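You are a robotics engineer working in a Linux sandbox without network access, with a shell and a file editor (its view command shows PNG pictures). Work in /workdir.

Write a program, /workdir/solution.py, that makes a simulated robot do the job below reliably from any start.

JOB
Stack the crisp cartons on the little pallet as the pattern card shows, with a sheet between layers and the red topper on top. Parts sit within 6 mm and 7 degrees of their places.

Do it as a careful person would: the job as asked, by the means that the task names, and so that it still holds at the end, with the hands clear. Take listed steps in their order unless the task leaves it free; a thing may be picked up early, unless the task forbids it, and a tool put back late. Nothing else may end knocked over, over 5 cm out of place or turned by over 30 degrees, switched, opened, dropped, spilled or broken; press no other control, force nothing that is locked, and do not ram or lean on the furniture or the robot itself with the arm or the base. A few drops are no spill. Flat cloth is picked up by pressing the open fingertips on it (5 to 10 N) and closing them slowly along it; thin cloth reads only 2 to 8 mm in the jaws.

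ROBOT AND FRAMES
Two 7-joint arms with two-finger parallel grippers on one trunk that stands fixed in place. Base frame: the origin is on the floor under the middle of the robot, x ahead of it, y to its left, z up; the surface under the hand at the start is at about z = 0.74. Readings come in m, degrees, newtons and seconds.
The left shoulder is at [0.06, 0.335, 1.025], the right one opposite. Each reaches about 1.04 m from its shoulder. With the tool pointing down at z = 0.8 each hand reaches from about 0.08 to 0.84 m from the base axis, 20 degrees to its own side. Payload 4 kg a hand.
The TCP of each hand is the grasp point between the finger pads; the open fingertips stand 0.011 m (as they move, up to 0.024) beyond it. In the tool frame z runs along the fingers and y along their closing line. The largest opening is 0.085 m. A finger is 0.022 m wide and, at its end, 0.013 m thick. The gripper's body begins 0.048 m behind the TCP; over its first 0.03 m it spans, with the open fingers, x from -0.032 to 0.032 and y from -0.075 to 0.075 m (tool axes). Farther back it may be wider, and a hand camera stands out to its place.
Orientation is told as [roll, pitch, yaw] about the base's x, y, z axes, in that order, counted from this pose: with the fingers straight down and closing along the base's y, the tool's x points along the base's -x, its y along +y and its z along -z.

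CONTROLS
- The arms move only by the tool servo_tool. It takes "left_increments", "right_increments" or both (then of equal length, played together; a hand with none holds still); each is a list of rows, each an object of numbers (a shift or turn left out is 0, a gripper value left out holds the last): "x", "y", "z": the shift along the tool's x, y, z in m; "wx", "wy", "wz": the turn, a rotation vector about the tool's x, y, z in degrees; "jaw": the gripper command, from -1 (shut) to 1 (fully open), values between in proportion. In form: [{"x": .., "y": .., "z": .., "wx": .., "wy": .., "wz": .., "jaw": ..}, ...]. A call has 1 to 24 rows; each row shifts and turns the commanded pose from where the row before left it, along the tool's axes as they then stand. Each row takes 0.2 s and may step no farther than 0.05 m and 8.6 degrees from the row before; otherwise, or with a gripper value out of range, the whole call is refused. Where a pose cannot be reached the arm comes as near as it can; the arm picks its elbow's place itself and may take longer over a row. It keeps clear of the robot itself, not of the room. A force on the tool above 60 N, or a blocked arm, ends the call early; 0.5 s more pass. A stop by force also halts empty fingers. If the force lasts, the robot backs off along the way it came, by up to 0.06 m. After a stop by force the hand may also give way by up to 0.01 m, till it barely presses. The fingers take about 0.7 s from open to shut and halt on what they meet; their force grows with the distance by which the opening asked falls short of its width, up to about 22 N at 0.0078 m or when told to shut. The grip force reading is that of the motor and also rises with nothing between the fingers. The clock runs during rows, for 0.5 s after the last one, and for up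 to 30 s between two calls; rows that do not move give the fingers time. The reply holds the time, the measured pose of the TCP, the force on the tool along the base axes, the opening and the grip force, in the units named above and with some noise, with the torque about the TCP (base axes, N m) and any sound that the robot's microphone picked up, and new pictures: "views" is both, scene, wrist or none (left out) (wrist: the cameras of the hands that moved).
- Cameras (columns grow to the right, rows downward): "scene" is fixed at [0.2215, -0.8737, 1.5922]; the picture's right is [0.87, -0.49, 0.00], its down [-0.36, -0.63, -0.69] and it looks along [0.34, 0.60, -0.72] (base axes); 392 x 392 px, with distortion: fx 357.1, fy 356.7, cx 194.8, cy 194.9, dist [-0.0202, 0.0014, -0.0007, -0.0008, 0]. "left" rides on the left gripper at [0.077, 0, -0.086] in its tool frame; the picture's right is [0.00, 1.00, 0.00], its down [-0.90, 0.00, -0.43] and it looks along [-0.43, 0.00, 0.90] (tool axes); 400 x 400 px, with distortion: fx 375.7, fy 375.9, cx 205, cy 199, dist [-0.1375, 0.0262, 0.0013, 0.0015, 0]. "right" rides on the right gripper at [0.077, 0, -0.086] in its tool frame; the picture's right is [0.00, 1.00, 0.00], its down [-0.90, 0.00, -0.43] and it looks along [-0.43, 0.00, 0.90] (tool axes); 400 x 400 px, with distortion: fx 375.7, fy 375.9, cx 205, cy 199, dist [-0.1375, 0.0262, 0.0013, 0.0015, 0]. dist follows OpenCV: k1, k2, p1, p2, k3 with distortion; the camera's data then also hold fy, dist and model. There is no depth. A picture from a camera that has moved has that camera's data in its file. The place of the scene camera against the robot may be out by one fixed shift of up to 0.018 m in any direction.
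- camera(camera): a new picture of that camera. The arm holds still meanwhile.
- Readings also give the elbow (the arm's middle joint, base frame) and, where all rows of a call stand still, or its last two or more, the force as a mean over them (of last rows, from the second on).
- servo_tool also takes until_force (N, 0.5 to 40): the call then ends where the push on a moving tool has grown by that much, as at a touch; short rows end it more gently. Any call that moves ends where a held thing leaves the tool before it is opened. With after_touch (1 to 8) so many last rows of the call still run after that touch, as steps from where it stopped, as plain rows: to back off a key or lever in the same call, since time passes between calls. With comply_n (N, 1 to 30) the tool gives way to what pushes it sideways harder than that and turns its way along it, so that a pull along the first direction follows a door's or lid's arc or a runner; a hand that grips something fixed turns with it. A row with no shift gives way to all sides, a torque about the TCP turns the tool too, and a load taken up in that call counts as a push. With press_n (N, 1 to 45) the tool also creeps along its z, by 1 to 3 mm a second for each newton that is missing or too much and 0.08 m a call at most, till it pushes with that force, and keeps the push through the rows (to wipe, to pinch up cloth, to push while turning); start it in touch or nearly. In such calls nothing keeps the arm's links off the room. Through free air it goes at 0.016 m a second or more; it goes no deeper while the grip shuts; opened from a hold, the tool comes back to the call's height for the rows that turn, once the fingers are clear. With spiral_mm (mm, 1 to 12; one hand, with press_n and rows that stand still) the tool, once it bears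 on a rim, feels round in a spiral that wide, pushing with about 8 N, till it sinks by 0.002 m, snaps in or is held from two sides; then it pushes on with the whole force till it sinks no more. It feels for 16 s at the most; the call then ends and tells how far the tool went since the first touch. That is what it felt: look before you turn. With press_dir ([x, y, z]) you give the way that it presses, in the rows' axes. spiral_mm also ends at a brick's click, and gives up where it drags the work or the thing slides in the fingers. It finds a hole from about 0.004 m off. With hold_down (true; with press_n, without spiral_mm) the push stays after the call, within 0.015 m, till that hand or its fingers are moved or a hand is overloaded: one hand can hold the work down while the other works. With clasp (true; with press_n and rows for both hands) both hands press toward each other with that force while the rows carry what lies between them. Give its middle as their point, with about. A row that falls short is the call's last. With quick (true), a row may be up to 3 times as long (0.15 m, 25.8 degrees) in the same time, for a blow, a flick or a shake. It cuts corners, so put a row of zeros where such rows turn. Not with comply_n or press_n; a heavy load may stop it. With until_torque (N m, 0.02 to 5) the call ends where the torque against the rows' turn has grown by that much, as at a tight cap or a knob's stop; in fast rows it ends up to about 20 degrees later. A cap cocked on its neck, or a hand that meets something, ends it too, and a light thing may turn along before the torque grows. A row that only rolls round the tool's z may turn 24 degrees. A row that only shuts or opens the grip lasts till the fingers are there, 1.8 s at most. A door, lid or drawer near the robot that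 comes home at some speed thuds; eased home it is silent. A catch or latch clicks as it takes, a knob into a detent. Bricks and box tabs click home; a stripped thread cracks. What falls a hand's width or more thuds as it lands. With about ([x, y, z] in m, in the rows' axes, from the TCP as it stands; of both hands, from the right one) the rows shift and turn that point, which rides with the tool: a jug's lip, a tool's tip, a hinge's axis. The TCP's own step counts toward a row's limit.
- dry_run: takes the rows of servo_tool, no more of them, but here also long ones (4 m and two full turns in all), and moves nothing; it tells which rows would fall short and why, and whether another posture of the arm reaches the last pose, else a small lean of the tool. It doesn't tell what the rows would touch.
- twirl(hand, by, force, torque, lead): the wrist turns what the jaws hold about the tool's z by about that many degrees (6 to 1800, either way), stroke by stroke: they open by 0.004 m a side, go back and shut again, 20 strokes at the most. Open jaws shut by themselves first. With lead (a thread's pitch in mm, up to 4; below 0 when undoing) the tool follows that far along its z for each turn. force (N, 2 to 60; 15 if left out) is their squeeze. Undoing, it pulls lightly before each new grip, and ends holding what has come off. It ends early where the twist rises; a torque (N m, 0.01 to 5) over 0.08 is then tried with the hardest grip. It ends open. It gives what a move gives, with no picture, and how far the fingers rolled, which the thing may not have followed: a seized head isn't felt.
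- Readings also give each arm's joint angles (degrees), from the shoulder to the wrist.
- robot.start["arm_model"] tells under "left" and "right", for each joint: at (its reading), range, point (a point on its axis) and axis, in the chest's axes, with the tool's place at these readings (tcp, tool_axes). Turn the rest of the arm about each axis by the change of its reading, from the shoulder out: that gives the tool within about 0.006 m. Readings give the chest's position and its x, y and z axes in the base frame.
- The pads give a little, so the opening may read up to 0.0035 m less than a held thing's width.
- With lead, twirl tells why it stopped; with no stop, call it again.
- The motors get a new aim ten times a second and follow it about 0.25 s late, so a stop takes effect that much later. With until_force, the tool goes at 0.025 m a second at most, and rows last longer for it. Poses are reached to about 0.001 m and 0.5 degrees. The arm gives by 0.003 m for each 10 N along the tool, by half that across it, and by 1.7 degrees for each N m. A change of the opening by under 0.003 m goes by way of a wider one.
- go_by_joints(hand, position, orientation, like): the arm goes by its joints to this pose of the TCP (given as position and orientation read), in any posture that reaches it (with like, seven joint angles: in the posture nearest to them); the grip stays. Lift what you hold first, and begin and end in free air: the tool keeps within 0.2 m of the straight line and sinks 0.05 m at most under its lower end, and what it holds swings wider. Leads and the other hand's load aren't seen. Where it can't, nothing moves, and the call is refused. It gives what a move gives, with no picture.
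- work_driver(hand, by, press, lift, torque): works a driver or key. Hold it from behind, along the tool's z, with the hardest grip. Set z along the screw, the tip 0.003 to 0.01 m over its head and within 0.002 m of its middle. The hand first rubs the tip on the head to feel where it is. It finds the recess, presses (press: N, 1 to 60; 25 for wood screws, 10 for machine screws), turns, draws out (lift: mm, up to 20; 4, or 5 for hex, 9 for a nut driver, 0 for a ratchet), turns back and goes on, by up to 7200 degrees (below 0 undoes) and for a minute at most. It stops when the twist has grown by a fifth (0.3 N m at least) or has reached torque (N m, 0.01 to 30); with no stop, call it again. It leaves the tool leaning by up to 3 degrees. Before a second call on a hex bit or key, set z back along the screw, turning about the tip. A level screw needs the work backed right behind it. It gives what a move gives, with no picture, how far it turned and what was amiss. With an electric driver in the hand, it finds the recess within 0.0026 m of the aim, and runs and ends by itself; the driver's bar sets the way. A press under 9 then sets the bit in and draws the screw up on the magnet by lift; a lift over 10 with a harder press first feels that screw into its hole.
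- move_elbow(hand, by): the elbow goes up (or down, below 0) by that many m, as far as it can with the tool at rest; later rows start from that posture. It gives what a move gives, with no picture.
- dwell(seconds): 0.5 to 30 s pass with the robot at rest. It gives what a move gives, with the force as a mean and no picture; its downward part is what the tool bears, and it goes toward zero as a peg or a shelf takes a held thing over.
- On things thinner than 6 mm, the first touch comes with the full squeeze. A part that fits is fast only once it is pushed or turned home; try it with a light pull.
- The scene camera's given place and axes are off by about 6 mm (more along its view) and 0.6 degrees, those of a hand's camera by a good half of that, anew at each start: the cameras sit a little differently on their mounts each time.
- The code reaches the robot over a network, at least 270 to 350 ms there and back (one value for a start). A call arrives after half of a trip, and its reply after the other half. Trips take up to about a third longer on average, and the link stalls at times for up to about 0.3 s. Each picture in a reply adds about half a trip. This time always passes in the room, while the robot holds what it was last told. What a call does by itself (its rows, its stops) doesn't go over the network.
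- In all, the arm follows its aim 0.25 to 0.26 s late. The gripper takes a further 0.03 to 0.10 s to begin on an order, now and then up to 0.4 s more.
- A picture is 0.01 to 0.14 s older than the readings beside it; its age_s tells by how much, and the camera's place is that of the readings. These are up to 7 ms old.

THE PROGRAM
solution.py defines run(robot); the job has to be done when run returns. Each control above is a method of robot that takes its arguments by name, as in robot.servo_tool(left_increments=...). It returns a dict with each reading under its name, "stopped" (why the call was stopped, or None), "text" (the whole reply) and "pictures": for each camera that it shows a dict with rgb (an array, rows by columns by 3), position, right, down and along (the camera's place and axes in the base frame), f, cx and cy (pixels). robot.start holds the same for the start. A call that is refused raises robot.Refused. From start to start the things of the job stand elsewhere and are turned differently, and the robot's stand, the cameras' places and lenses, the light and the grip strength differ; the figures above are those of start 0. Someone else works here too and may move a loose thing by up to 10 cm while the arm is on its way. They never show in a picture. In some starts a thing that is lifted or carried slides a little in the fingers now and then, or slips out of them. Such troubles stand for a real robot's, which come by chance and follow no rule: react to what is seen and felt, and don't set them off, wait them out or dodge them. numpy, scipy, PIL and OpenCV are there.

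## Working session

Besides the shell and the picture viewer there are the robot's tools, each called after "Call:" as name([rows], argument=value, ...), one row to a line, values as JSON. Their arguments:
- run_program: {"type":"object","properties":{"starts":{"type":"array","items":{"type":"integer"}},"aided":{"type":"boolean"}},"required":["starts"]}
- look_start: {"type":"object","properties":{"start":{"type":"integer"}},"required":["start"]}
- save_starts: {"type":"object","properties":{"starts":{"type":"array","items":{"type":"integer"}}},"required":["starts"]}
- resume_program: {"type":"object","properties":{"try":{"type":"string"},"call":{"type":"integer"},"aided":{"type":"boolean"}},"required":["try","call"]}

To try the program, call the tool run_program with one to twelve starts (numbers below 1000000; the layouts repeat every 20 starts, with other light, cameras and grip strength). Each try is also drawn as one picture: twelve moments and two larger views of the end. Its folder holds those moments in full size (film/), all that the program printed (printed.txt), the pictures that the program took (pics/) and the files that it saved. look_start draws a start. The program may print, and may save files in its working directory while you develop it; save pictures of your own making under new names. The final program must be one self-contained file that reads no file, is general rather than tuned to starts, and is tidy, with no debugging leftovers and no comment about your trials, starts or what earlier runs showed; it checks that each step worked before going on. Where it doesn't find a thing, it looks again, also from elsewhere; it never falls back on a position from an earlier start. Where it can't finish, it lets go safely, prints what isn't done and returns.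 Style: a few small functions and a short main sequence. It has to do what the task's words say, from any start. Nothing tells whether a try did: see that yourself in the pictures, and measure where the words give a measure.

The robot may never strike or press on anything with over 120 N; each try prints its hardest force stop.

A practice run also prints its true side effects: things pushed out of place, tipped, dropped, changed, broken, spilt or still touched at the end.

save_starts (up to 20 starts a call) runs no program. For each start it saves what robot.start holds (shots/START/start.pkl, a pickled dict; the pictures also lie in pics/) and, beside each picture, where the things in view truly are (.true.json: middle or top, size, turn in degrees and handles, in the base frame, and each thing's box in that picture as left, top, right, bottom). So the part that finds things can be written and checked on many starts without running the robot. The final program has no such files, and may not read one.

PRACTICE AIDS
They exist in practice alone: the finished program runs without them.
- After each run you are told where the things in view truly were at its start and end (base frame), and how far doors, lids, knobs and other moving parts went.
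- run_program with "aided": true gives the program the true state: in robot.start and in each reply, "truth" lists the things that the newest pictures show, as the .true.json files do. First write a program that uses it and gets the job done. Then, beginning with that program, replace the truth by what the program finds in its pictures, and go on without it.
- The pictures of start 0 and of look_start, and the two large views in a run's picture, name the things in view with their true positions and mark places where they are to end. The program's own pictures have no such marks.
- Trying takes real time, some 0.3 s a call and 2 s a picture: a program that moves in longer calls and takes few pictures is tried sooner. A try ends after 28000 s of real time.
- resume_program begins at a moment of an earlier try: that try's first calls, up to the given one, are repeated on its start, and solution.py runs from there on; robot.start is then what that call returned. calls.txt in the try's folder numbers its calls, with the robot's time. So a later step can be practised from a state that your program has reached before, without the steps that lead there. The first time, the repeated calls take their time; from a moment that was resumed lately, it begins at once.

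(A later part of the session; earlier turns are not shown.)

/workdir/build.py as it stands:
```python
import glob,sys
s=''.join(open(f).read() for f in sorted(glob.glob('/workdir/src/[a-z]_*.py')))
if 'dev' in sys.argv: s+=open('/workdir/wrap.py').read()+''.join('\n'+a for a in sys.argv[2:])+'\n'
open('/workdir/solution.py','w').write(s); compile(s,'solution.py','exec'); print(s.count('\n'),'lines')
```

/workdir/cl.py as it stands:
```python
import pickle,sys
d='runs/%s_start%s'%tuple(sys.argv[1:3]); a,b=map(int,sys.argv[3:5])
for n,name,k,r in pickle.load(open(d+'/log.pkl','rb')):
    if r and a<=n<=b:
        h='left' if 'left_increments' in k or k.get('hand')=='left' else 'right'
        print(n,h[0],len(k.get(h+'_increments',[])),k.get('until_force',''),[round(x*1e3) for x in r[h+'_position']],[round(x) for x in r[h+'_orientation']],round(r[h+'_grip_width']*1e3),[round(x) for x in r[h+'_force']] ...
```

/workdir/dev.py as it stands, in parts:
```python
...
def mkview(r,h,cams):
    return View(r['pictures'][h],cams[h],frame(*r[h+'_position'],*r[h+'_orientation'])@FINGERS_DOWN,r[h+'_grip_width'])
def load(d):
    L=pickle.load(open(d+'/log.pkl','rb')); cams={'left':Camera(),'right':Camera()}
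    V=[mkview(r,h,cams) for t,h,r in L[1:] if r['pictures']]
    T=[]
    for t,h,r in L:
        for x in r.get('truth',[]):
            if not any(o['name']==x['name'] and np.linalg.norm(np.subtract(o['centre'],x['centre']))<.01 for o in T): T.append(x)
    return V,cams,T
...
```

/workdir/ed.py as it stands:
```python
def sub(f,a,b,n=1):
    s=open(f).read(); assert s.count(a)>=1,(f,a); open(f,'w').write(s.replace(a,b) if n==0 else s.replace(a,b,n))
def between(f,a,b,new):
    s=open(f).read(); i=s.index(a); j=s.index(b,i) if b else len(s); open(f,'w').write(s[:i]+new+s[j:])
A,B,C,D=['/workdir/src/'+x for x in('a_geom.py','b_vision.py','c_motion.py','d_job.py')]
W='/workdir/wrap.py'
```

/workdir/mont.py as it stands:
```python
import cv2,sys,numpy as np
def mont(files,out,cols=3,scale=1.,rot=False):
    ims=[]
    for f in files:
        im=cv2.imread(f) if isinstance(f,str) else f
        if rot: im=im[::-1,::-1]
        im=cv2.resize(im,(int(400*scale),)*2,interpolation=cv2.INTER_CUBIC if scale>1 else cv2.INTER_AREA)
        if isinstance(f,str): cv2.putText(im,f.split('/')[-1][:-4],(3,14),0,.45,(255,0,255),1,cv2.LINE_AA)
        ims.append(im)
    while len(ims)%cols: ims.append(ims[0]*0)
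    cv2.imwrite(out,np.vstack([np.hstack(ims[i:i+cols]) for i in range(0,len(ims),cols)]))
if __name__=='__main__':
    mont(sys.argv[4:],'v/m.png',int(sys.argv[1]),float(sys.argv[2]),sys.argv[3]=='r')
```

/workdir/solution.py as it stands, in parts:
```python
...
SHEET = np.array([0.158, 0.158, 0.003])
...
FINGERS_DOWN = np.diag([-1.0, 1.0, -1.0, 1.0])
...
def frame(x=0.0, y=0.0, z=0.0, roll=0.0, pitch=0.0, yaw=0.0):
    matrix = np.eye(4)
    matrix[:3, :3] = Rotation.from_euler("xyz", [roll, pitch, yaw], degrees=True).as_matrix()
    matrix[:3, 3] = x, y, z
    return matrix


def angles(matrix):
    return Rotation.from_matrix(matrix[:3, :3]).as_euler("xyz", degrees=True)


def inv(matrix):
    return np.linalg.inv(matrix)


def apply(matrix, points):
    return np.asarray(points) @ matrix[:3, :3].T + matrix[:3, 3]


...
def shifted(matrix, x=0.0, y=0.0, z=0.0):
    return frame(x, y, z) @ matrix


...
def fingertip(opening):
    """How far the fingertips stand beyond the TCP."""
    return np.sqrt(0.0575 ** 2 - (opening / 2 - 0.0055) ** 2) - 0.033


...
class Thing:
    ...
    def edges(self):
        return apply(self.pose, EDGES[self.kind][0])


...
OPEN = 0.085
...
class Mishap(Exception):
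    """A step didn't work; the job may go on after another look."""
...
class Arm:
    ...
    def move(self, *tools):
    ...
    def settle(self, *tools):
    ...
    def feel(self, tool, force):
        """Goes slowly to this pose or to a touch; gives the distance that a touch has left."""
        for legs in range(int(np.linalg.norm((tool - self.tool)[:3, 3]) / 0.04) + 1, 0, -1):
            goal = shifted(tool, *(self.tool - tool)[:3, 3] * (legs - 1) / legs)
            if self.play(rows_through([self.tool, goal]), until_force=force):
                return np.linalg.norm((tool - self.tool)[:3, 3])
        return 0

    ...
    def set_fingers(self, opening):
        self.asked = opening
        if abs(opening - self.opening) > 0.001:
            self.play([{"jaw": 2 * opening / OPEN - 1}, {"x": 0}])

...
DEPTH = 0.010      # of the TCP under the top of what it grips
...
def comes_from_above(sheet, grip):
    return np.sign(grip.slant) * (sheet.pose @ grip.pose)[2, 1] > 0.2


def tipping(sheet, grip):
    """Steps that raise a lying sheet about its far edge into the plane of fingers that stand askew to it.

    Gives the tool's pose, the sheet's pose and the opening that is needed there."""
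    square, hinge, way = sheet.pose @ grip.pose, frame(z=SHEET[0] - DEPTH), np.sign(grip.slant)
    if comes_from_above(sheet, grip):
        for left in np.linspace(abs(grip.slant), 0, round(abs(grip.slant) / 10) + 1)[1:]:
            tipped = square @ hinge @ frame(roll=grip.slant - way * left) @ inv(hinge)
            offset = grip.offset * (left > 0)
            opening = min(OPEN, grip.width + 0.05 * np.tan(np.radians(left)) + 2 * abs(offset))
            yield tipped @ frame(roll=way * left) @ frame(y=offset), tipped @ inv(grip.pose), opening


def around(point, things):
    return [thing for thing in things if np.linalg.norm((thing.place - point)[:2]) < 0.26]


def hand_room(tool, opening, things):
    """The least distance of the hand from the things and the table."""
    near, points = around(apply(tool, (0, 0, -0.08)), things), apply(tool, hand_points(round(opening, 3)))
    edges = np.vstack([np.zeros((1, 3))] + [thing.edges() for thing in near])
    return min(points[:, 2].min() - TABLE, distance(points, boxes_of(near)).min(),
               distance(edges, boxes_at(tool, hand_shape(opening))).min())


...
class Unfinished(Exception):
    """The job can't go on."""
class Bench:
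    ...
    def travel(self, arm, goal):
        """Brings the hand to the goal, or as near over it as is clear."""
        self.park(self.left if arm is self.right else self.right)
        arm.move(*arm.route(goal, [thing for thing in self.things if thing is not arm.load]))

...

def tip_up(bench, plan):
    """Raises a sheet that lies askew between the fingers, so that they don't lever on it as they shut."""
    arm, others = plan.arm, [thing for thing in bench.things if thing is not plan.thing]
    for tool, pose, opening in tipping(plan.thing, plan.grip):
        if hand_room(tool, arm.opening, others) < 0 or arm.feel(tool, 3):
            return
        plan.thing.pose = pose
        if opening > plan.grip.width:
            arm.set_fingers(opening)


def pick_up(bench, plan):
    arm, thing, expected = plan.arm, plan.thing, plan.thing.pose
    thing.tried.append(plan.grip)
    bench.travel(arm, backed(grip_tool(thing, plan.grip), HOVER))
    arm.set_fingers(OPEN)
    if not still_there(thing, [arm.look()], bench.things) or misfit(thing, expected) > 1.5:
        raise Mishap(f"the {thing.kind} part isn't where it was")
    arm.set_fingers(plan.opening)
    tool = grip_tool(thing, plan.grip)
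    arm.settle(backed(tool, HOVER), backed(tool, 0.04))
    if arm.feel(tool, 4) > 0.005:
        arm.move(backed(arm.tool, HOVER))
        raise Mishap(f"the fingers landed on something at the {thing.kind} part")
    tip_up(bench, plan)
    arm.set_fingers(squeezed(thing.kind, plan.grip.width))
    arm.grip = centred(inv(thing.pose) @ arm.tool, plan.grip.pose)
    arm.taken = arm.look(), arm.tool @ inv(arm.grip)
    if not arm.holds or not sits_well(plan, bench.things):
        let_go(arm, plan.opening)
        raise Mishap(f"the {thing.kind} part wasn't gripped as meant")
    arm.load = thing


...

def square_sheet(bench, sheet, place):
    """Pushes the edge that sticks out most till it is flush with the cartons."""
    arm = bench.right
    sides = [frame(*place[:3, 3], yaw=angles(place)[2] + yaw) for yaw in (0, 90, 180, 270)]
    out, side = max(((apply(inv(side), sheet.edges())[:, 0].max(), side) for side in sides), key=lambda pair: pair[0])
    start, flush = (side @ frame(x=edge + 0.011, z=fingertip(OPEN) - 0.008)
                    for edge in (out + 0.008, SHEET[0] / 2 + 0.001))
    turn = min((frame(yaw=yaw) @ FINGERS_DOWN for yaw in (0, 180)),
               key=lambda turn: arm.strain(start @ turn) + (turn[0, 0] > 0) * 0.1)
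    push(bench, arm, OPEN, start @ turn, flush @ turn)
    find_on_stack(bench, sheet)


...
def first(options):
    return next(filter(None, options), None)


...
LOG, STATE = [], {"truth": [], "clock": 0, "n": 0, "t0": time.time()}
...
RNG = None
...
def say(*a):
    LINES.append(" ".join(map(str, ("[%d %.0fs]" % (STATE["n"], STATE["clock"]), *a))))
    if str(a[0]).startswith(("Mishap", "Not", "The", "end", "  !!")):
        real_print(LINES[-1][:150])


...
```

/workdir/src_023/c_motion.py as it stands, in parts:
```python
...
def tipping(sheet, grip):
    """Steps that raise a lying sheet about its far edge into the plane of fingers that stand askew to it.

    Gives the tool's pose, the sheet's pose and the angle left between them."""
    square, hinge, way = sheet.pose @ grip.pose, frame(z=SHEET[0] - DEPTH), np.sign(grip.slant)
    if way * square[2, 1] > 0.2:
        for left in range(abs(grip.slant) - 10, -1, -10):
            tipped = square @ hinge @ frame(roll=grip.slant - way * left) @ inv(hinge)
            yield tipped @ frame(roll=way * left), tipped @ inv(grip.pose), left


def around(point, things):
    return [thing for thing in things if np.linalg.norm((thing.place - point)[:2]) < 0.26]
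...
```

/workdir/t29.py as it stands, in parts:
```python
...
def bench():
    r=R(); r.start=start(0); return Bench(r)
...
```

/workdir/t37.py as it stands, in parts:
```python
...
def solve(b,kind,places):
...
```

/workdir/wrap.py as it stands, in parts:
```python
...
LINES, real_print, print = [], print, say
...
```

```bash
cd /workdir; export OMP_NUM_THREADS=1; python3 cl.py 042 869 424 440 | cut -c1-200; python3 cl.py 042 874 382 395 | cut -c1-200; grep "pick sheet\|update" runs/042_start869/full.txt runs/042_start874/full.txt | sed 's/ [gbo][0-9][0-9,/-]*//g' | cut -c19-210 | tail -26; cat > t59.py <<'E'
from dev import *
ims=[]
for d,a,b in (('869',424,440),('874',382,395),('874',428,447)):
    L=pickle.load(open('runs/042_start%s/log.pkl'%d,'rb'))
    for n,name,k,r in L:
        if a<=n<=b and r and r.get('pictures'):
            im=list(r['pictures'].values())[0]['rgb'].copy(); cv2.putText(im,'%s %d'%(d,n),(5,20),0,.6,(255,0,0),2); ims.append(im)
            print(d,n,[(t['centre'],t['tilt'],t['yaw']) for t in r.get('truth',[]) if 'sheet' in t['name']])
while len(ims)%3: ims.append(ims[0]*0)
cv2.imwrite('v/h.png',np.vstack([np.hstack(ims[i:i+3]) for i in range(0,len(ims),3)])[...,::-1])
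E
python3 t59.py
```

```text
424 r 15  [584, -251, 880] [-51, 0, 177] 85 [1, 0, 1] J [-46, 64, -57, 86, -2, 53, 8]   
425 r 2  [584, -251, 880] [-50, 0, 177] 85 [0, 0, 0] J [-46, 64, -56, 86, -2, 53, 8]   
426 r 2  [582, -237, 832] [-50, 0, 177] 85 [-1, 0, 1] J [-44, 68, -54, 88, -1, 48, 9]   
427 r 1  [582, -237, 831] [-50, 0, 177] 85 [0, -1, 0] J [-44, 68, -54, 88, -1, 48, 9]   
428 r 1 4 [583, -222, 816] [-50, 0, 177] 85 [0, 1, 1] J [-42, 69, -54, 89, -1, 44, 10]   
429 r 1 4 [586, -207, 806] [-51, 0, 177] 85 [0, 0, -1] J [-41, 70, -53, 89, -1, 43, 10]   
430 r 1 3 [584, -204, 832] [-50, 0, 177] 85 [-1, -1, -1] J [-41, 67, -54, 90, -2, 43, 8]   
431 r 1 3 [584, -197, 856] [-50, 0, 177] 85 [0, 0, 0] J [-40, 64, -55, 89, -3, 45, 6]   
432 r 2  [584, -197, 856] [-50, 0, 177] 81 [0, 0, -1] J [-41, 65, -55, 89, -3, 45, 7]   
433 r 1 3 [585, -188, 878] [-50, 0, 177] 81 [0, 0, 1] J [-40, 62, -56, 89, -4, 46, 4]   
434 r 2  [585, -188, 878] [-50, 0, 177] 72 [0, 0, 0] J [-40, 62, -56, 89, -4, 46, 4]   
435 r 1 3 [585, -192, 876] [-50, 0, 177] 72 [0, 1, 0] J [-40, 63, -56, 89, -4, 46, 4]   
436 r 2  [585, -192, 877] [-50, 0, 177] 0 [0, 0, 0] J [-40, 62, -56, 89, -4, 46, 4]   
437 r 2  [585, -192, 877] [-50, 0, 177] 0 [0, 1, 0] J [-40, 62, -56, 89, -4, 46, 4]   
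438 r 2  [585, -192, 877] [-50, 0, 177] 85 [0, 0, 0] J [-40, 62, -56, 89, -4, 46, 4]   
439 r 2  [581, -246, 922] [-50, 0, 177] 85 [1, 1, -1] J [-46, 59, -58, 86, -4, 56, 5]   
440 r 17  [423, -601, 1078] [0, 0, -150] 85 [0, 0, 0] J [-72, 30, -61, 75, 26, 89, 45]   
382 r 17  [576, -302, 890] [-52, -33, 150] 86 [0, 0, 0] J [-39, 55, -23, 87, -42, 67, 2]   
383 r 2  [576, -302, 890] [-52, -33, 150] 86 [0, -1, -1] J [-39, 54, -23, 87, -42, 67, 2]   
384 r 2  [579, -285, 866] [-52, -33, 150] 86 [0, 0, 0] J [-38, 57, -23, 88, -43, 64, 3]   
385 r 1  [578, -285, 867] [-52, -33, 150] 86 [-1, 0, 0] J [-38, 57, -23, 88, -43, 64, 4]   
386 r 1 4 [580, -268, 857] [-52, -33, 150] 86 [0, 0, 0] J [-36, 57, -24, 90, -44, 61, 4]   
387 r 1 4 [582, -251, 847] [-53, -34, 150] 86 [0, 0, 0] J [-35, 59, -24, 90, -45, 60, 5]   
388 r 1 3 [601, -249, 866] [-53, -33, 150] 86 [0, 0, 1] J [-34, 58, -24, 86, -44, 61, 2]   
389 r 2  [601, -249, 866] [-53, -33, 150] 72 [0, 1, 0] J [-34, 58, -24, 86, -45, 61, 2]   
390 r 1 3 [595, -251, 864] [-52, -33, 150] 72 [0, 0, 0] J [-34, 57, -24, 88, -45, 61, 2]   
391 r 2  [595, -252, 864] [-52, -33, 150] 0 [1, 0, 0] J [-34, 57, -24, 88, -45, 61, 2]   
392 r 2  [595, -252, 864] [-52, -33, 150] 0 [0, 0, -1] J [-34, 57, -24, 88, -45, 61, 2]   
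393 r 2  [595, -252, 864] [-52, -33, 150] 85 [0, 0, -1] J [-34, 57, -24, 88, -45, 61, 2]   
394 r 2  [587, -312, 900] [-52, -33, 149] 85 [-1, 0, 0] J [-39, 54, -22, 84, -42, 70, 0]   
395 r 16  [422, -601, 1079] [0, 0, -150] 85 [1, 0, -1] J [-52, 21, -24, 76, 8, 84, 60]   
full.txt:[186 484s] pick sheet right cost 7.4 [ 565.4 -129.9  825. ] -> [ 420.5 -124.6  878.9] lay_sheet grip 0.0 0 0 [  0.   0. -90.] [ -65.     0.  -179.9] 0.028
full.txt:[227 589s] update: missing {} s625,-89,825/90T89 t583,-370,739/18 s529,-214,799/39T47 
full.txt:[233 639s] pick sheet right cost 8.8 [ 529.5 -214.7  799.3] -> [ 420.5 -124.6  878.9] lay_sheet grip 6.5 20.0 0.03 [  22.5    0.  -140.6] [ -65.     0.  -179.9] 0.085
full.txt:[376 957s] pick sheet right cost 7.7 [625.4 -89.9 825. ] -> [ 420.5 -124.6  947.9] lay_sheet grip 0.0 0 0 [  0.    0.  -89.8] [ -65.     0.  -179.9] 0.028
full.txt:[417 1060s] update: missing {} t606,-400,739/26 s587,-156,781/87 
full.txt:[423 1108s] pick sheet right cost 13.7 [ 587.4 -156.4  781.9] -> [ 420.5 -124.6  947.9] lay_sheet grip 7.0 -40.0 -0.03 [-50.1   0.1 177. ] [ -65.     0.  -179.9] 0.085
full.txt:[467 1241s] update: missing {} t606,-400,739/26 s589,-116,781/88 
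full.txt:[473 1291s] pick sheet right cost 14.2 [ 589.2 -116.7  781.6] -> [ 420.5 -124.6  947.9] lay_sheet grip 9.508333333333333 -55.0 -0.029 [-35.4   0.3 178.1] [ -65.     0.  -179.9] 0.085
full.txt:[521 1432s] update: missing {} t606,-400,739/26 s588,-111,781/88 
full.txt:[527 1482s] pick sheet right cost 14.2 [ 589.  -112.   781.3] -> [ 420.5 -124.6  947.9] lay_sheet grip 9.508333333333333 -55.0 -0.029 [-35.    0.4 178.2] [ -65.     0.  -179.9] 0.085
full.txt:[573 1621s] update: missing {} t606,-400,739/26 s588,-107,781/88 
full.txt:[579 1670s] pick sheet right cost 14.2 [ 588.4 -107.   781.6] -> [ 420.5 -124.6  947.9] lay_sheet grip 9.508333333333333 -55.0 -0.029 [-35.5   0.2 178.7] [ -65.     0.  -179.9] 0.085
full.txt:[31 83s] update: missing {}  [(array([ 3.2, -0.4,  4.1]), array([ 0.3, -0.1, -0.5])), (array([ 2.3,  3.4, -3.4]), array([-0.1, -0.1, -0.2]))]
full.txt:[42 145s] update: missing {}  [(array([ 3. , -0.1,  3.9]), array([ 0.3, -0. , -0.5])), (array([ 1.9,  3.1, -3.3]), array([-0.1, -0.1, -0.2]))]
full.txt:[142 338s] pick sheet right cost 7.4 [ 565.  -229.2  825. ] -> [ 420.  -223.9  878.9] lay_sheet grip 0.0 0 0 [  0.   0. -90.] [ -65.     0.  -179.9] 0.028
full.txt:[184 440s] update: missing {} s629,-189,825/90T89 t564,-481,740/90 s531,-311,800/-62T48 
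full.txt:[190 488s] pick sheet right cost 8.1 [ 531.  -312.   800.5] -> [ 420.  -223.9  878.9] lay_sheet grip 5.9 20.0 0.03 [  21.3    0.2 -153.1] [ -65.     0.  -179.9] 0.085
full.txt:[341 807s] pick sheet right cost 7.4 [ 629.1 -189.3  825. ] -> [ 420.  -223.9  947.9] lay_sheet grip 0.0 0 0 [  0.   0. -90.] [ -65.     0.  -179.9] 0.028
full.txt:[380 905s] update: missing {} t567,-487,740/92 s563,-191,826/0T36 
full.txt:[380 905s] pick sheet right cost 13.4 [ 563.5 -191.2  826.6] -> [ 420.  -223.9  947.9] lay_sheet grip 4.5 -20.0 -0.03 [-52.6 -33.1 149.8] [-67.1  10.3 157.2] 0.085
full.txt:[422 1034s] update: missing {} t567,-487,740/92 s586,-169,781/2 
full.txt:[428 1081s] pick sheet right cost 14.2 [ 586.4 -169.4  781.9] -> [ 420.  -223.9  947.9] lay_sheet grip 9.508333333333333 55.0 0.029 [  34.7   -0.3 -177.1] [ -65.     0.  -179.9] 0.085
full.txt:[474 1216s] update: missing {} t567,-487,740/92 s586,-175,781/92 
full.txt:[480 1265s] pick sheet right cost 13.5 [ 586.8 -175.8  781.9] -> [ 420.  -223.9  947.9] lay_sheet grip 8.808333333333334 -55.0 -0.029 [ -35.2   -0.3 -177.4] [ -65.     0.  -179.9] 0.0
full.txt:[528 1402s] update: missing {} t567,-487,740/92 s586,-168,781/2 
full.txt:[534 1450s] pick sheet right cost 14.3 [ 586.3 -168.3  781.7] -> [ 420.  -223.9  947.9] lay_sheet grip 9.508333333333333 55.0 0.029 [  34.7   -0.1 -177.9] [ -65.     0.  -179.9] 0.085
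869 425 [([0.423, -0.111, 0.839], 180, -180.0), ([0.587, -0.156, 0.781], 0, -93.0)]
869 437 [([0.423, -0.111, 0.839], 180, -180.0), ([0.589, -0.116, 0.781], 0, -92.0)]
874 383 [([0.421, -0.211, 0.839], 180, 90.0), ([0.563, -0.192, 0.827], 143, -90.0)]
874 392 [([0.421, -0.211, 0.839], 180, 90.0), ([0.586, -0.17, 0.781], 180, -87.0)]
874 428 [([0.421, -0.211, 0.839], 180, 90.0), ([0.586, -0.17, 0.781], 180, -87.0)]
874 430 [([0.421, -0.211, 0.839], 180, 90.0), ([0.586, -0.17, 0.781], 180, -87.0)]
874 444 [([0.421, -0.211, 0.839], 180, 90.0), ([0.587, -0.176, 0.781], 180, -87.0)]
```

View /workdir/v/h.png

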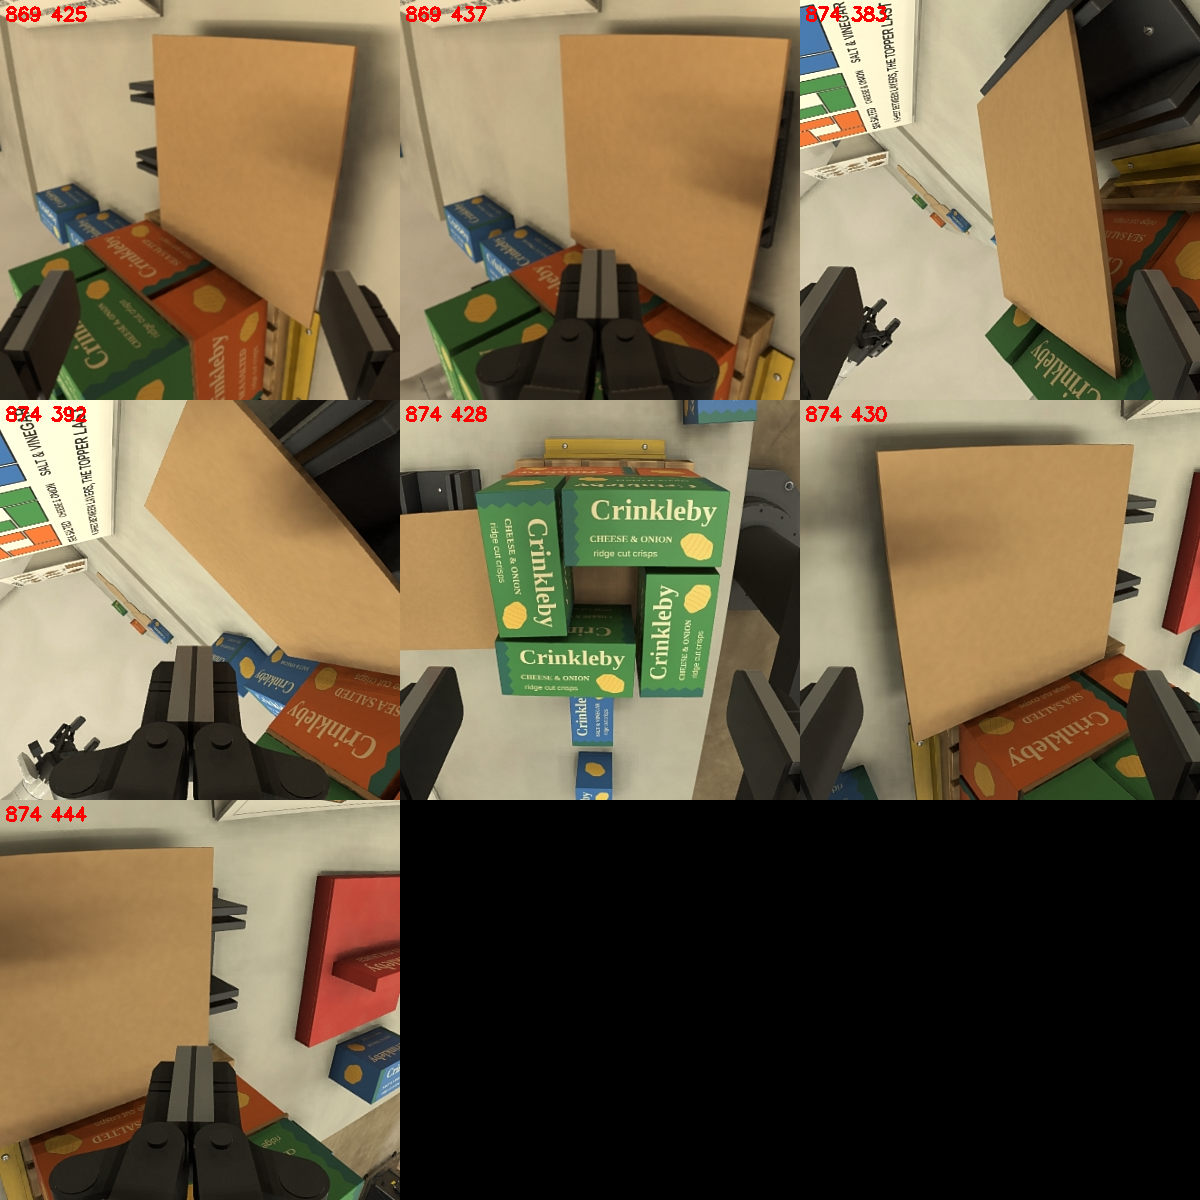

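```bash
cd /workdir; export OMP_NUM_THREADS=1; cat > t60.py <<'E'
import numpy as np,itertools,sys,math
H=.079
def R(t): return np.array([[math.cos(t),-math.sin(t)],[math.sin(t),math.cos(t)]])
COR=np.array([[1,1],[1,-1],[-1,1],[-1,-1.]])
def push(p,t,start,end,mu,rho):
    # side frame; fingers are rectangles 22 x 13 at lateral +-0.049
    p=p.copy(); n=int(np.linalg.norm(end-start)/.0004)+1; v=(end-start)/n
    for i in range(1,n+1):
        h=start+v*i
        for f in (-1,1):
            c=h+(0,.049*f)
            if np.linalg.norm(c-p)>.126: continue
            best=None; Rt=R(t)
            for q in c+COR*(.011,.0065):
                l=(q-p)@Rt; d=H-np.abs(l)
                if d.min()>0:
                    k=d.argmin()
                    if best is None or d[k]>best[0]: best=(d[k],q,-np.sign(l[k])*Rt[:,k])
            for q in p+COR*H@Rt.T:
                l=q-c; d=np.array([.011,.0065])-np.abs(l)
                if d.min()>0:
                    k=d.argmin()
                    if best is None or d[k]>best[0]: best=(d[k],q,np.sign(l[k])*np.eye(2)[k])
            if best is None: continue
            d,q,nn=best; r=q-p; rp=np.array([-r[1],r[0]]); M=np.eye(2)+np.outer(rp,rp)/rho**2
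            tt=np.array([-nn[1],nn[0]]); F=np.linalg.solve(M,d*nn+(v@tt)*tt)
            if abs(F@tt)>mu*(F@nn):
                F=nn+mu*np.sign(F@tt)*tt; F*=d/max(nn@M@F,.05)
            p+=F; t+=rp@F/rho**2
    return p,t
def step(p,t,mu,rho,par):
    lim,a,b,xe=par
    outs=[((p+COR*H@R(t).T)@R(y))[:,0].max() for y in np.radians([0,90,180,270])]
    y=np.radians(90*np.argmax(outs)); q=p@R(y); cs=(p+COR*H@R(t).T)@R(y); out,aside=cs[cs[:,0].argmax()]
    ask=(np.degrees(t)+45)%90-45; s=-np.sign(ask)
    if abs(ask)>lim: st,en=np.array([out+.019,aside+s*a]),np.array([H+.012+xe,aside+s*(a+b*abs(ask)/35)])
    else: st,en=np.array([out+.019,0]),np.array([H+.012,0])
    q,t=push(q,t,st,en,mu,rho)
    return R(y)@q,t
def bad(p,t): return max(np.linalg.norm(p)/.006,abs((np.degrees(t)+45)%90-45)/7)>=.6
if __name__=='__main__':
  np.set_printoptions(precision=1,suppress=True)
  for name,p0,t0 in(('861',(-.0026,-.016),-19),('860',(-.003,-.008),-23)):
    for mu,rho in((.3,.07),(1,.07),(1,.09)):
        p,t=np.array(p0),np.radians(t0); o=[]
        for i in range(6):
            p,t=step(p,t,mu,rho,(99,0,0,0)); o.append('%s %.0f'%(p*1e3,np.degrees(t)))
        print(name,mu,rho,o)
  rng=np.random.default_rng(0); cases=[(rng.uniform(-.035,.035,2),np.radians(rng.uniform(12,45)*rng.choice([-1,1]))) for _ in range(16)]
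  for par in [(99,0,0,0)]+[(l,a,b,0) for l in(12,) for a in(.02,.008,-.004) for b in(.03,.05,.07)]:
    res=[]
    for mu,rho in((.4,.07),(1.1,.08)):
        N=[];far=0
        for p,t in cases:
            for i in range(13):
                if not bad(p,t): break
                p,t=step(p,t,mu,rho,par); far=max(far,np.abs(p).max())
            N.append(i)
        res.append('%.1f max %d far %.0f'%(np.mean(N),max(N),far*1e3))
    print(par,res,flush=True)
E
time python3 t60.py
```

```text
861 0.3 0.07 ['[-11.   11.9] -10', '[-8.5 -3.2] -5', '[ 0.3 -1. ] -1', '[-0.  -0.1] -1', '[-0.  -0.1] -1', '[-0.  -0.1] -1']
861 1 0.07 ['[-13.7  14.2] -12', '[-7.1 -6.8] -8', '[ 4.4 -2.7] -5', '[-2.8 -5.7] -3', '[-5.5  0.7] -2', '[-0.8  2.5] -0']
861 1 0.09 ['[-11.9  15.3] -14', '[-5.6 -8.6] -10', '[-11.1   6.6] -6', '[ 2.4 11.5] -3', '[6.  0.7] -0', '[0.9 0.3] -0']
860 0.3 0.07 ['[-8.3 -3.4] -26', '[-1.3  3.8] -30', '[1.9 0.3] -31', '[ 0.2 -1.2] -32', '[-0.8 -0.1] -32', '[-0.1  0.6] -32']
860 1 0.07 ['[-8.8  5.9] -21', '[ 3.6 11.5] -20', '[ 13.2 -15.8] -14', '[5.6 8.1] -9', '[11.7 -5.5] -5', '[ -0.7 -11.1] -1']
860 1 0.09 ['[-8.4  5. ] -22', '[ 3.4 10.1] -21', '[10.3 -5.3] -20', '[ -3.7 -11.8] -19', '[-11.8  16.4] -15', '[-5.1 -9.5] -10']
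(99, 0, 0, 0) ['7.9 max 12 far 21', '8.4 max 12 far 23']
(12, 0.02, 0.03, 0) ['4.4 max 6 far 25', '5.6 max 9 far 24']
(12, 0.02, 0.05, 0) ['3.5 max 5 far 26', '4.1 max 6 far 29']
(12, 0.02, 0.07, 0) ['2.7 max 4 far 31', '3.2 max 5 far 35']
(12, 0.008, 0.03, 0) ['5.8 max 9 far 26', '7.2 max 11 far 26']
(12, 0.008, 0.05, 0) ['3.8 max 6 far 27', '4.8 max 7 far 30']
(12, 0.008, 0.07, 0) ['2.9 max 5 far 31', '3.5 max 6 far 35']
(12, -0.004, 0.03, 0) ['7.4 max 12 far 26', '7.9 max 12 far 27']
(12, -0.004, 0.05, 0) ['4.5 max 7 far 29', '5.3 max 9 far 31']
(12, -0.004, 0.07, 0) ['3.8 max 5 far 32', '3.9 max 6 far 36']
real	0m38.009s
user	0m37.808s
sys	0m0.058s
```

```bash
cd /workdir; export OMP_NUM_THREADS=1; sed -i 's/np.array(\[H+.012+xe,aside+s\*(a+b\*abs(ask)\/35)\])/np.array([H+.012+xe,s*b])/' t60.py; sed -i 's/for par in .*/for par in [(l,a,b,0) for l in(8,14) for a in(.015,.025) for b in(.095,.105,.115)]:/; s/((.4,.07),(1.1,.08))/((.25,.065),(.8,.08))/; s/range(16)\]/range(24)]/' t60.py; python3 t60.py | tail -12
```

```text
(8, 0.015, 0.095, 0) ['2.5 max 3 far 27', '3.5 max 5 far 29']
(8, 0.015, 0.105, 0) ['2.4 max 3 far 28', '2.6 max 4 far 31']
(8, 0.015, 0.115, 0) ['2.3 max 3 far 29', '2.5 max 4 far 34']
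(8, 0.025, 0.095, 0) ['2.9 max 4 far 26', '4.4 max 7 far 25']
(8, 0.025, 0.105, 0) ['2.4 max 3 far 26', '2.8 max 5 far 28']
(8, 0.025, 0.115, 0) ['2.4 max 3 far 27', '2.3 max 3 far 30']
(14, 0.015, 0.095, 0) ['2.7 max 4 far 27', '4.0 max 7 far 29']
(14, 0.015, 0.105, 0) ['2.5 max 4 far 28', '3.1 max 6 far 31']
(14, 0.015, 0.115, 0) ['2.5 max 4 far 29', '3.0 max 6 far 34']
(14, 0.025, 0.095, 0) ['2.8 max 4 far 26', '4.3 max 7 far 25']
(14, 0.025, 0.105, 0) ['2.6 max 4 far 26', '3.6 max 7 far 28']
(14, 0.025, 0.115, 0) ['2.5 max 4 far 27', '3.2 max 6 far 30']
```

```bash
cd /workdir; export OMP_NUM_THREADS=1; cat > e71.py <<'E'
from ed import *
between(D,'def square_sheet(','    turn = min((frame(yaw=yaw) @ FINGERS_DOWN','''def square_sheet(bench, sheet, place):
    """Pushes the edge that sticks out most flush with the cartons; the corner of a turned sheet, along them too."""
    arm = bench.right
    sides = [frame(*place[:3, 3], yaw=angles(place)[2] + yaw) for yaw in (0, 90, 180, 270)]
    side = max(sides, key=lambda side: apply(inv(side), sheet.edges())[:, 0].max())
    out, aside, _ = max(apply(inv(side), sheet.edges()).tolist())
    turned = (angles(inv(side) @ sheet.pose)[2] + 45) % 90 - 45
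    along = (aside - 0.018 * np.sign(turned), -0.105 * np.sign(turned)) if abs(turned) > 12 else (0, 0)
    start, flush = (side @ frame(edge + 0.011, y, fingertip(OPEN) - 0.008)
                    for edge, y in zip((out + 0.008, SHEET[0] / 2 + 0.001), along))
''')
between(C,'''    Gives the tool's pose, the sheet's pose and the opening''','def around(','''    Gives the tool's pose, the sheet's pose and the angle left between them."""
    square, hinge, way = sheet.pose @ grip.pose, frame(z=SHEET[0] - DEPTH), np.sign(grip.slant)
    if comes_from_above(sheet, grip):
        for left in np.linspace(abs(grip.slant), 0, round(abs(grip.slant) / 10) + 1)[1:]:
            tipped = square @ hinge @ frame(roll=grip.slant - way * left) @ inv(hinge)
            yield tipped @ frame(roll=way * left), tipped @ inv(grip.pose), left


''')
between(D,'def tip_up(','def pick_up(','''def tip_up(bench, plan):
    """Raises a sheet that lies askew between the fingers, so that they don't lever on it as they shut.

    One that is only hooked would slide off, so it is gripped first."""
    arm, others = plan.arm, [thing for thing in bench.things if thing is not plan.thing]
    if plan.grip.offset:
        arm.set_fingers(0)
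    for tool, pose, askew in tipping(plan.thing, plan.grip):
        if hand_room(tool, arm.opening, others) < 0 or arm.feel(tool, 3):
            return
        plan.thing.pose = pose
        if askew and not plan.grip.offset:
            arm.set_fingers(plan.grip.width + 0.05 * np.tan(np.radians(askew)))


''')
E
python3 e71.py; cat > scen.py <<'E'
_pattern, _lay = pattern, lay_sheet
def pattern(pallet):
    lv = list(_pattern(pallet))
    return lv[:2] + [("sheet", [shifted(lv[1][1][0], z=0.003)], lv[1][2] + 0.003)]
def lay_sheet(bench, plan):
    STATE["lay"] = n = STATE.get("lay", 0) + 1
    centre = frame(*bench.built[0].place)
    if len(bench.finished) == 2 and not STATE.get("turned"):
        STATE["turned"] = True
        turn = RNG.uniform(22, 42) * (1 if SEED % 2 else -1)
        say("  !! test turn %.0f" % turn)
        for turn in (turn, -turn, turn * .7, -turn * .7):
            place = centre @ frame(yaw=turn) @ inv(centre) @ plan.place
            if plan.arm.strain(place @ plan.grip.pose) < np.inf:
                break
        arm, sheet = plan.arm, plan.thing
        x, y, _ = bench.built[0].place
        pick_up(bench, plan)
        arm.move(shifted(arm.tool, z=0.055), shifted(arm.tool, *(x + 0.13, y - 0.04, 1.09) - arm.tool[:3, 3]))
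        tool = shifted(place @ arm.grip, *RNG.uniform(-.015, .015, 2))
        bench.travel(arm, tool); arm.settle(shifted(tool, z=0.025)); arm.feel(tool, 2)
        arm.load = None; arm.set_fingers(OPEN); arm.feel(shifted(arm.tool, z=-0.025), 3)
        d = frame(yaw=turn)[:3, 1]
        arm.move(shifted(arm.tool, *-0.05 * d), shifted(arm.tool, *-0.06 * d + (0, 0, 0.10)))
        sheet.pose = shifted(centre @ frame(yaw=turn), *-0.025 * d + (0, 0, bench.level + SHEET[2] / 2 - centre[2, 3]))
        find_on_stack(bench, sheet)
    elif len(bench.finished) == 3 and not STATE.get("flat"):
        STATE["flat"] = True
        arm, sheet = plan.arm, plan.thing
        x, y, _ = bench.built[0].place
        pick_up(bench, plan)
        arm.move(shifted(arm.tool, z=0.055), shifted(arm.tool, *(x + 0.15, y - 0.04, 1.05) - arm.tool[:3, 3]))
        tool = shifted(plan.place @ arm.grip, RNG.uniform(.17, .185), RNG.uniform(-.015, .035), 0.79 - bench.level)
        say("  !! test flat", tool[:3, 3] * 1e3)
        bench.travel(arm, shifted(tool, z=.03)); arm.feel(tool, 2)
        arm.load = None; arm.set_fingers(OPEN)
        arm.move(shifted(arm.tool, y=-0.05, z=.005), shifted(arm.tool, y=-0.06, z=0.10))
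        sheet.pose = frame(z=-1)
        raise Mishap("test")
    else:
        try:
            _lay(bench, plan)
        except Mishap as m:
            if "on the stack" not in str(m): raise
        if STATE.get("flat"): raise Unfinished("development stop")
E
python3 build.py dev 'MAX_MISHAPS = 3' 'VIEW_CAP = 28' 'MAX_CLOCK = 1150' "$(cat scen.py)"; python3 - <<'E'
exec(open('/workdir/solution.py').read().split('# ================================================================ development only')[0])
class B: pass
class Arm_:
    def strain(s,t): return 0
b=B(); b.right=Arm_()
def push(bench,arm,o,s,e): print((s[:3,3]*1e3).round(),(e[:3,3]*1e3).round())
def find_on_stack(*a): pass
for yaw in (-35,35,55,5): square_sheet(b,Thing('sheet',frame(.005,0,0,yaw=yaw)),frame())
E
```

```text
1853 lines
[134.  37.   3.] [ 91. 105.   3.]
[134. -37.   3.] [  91. -105.    3.]
[134.  37.   3.] [ 91. 105.   3.]
[110.   0.   3.] [91.  0.  3.]
```

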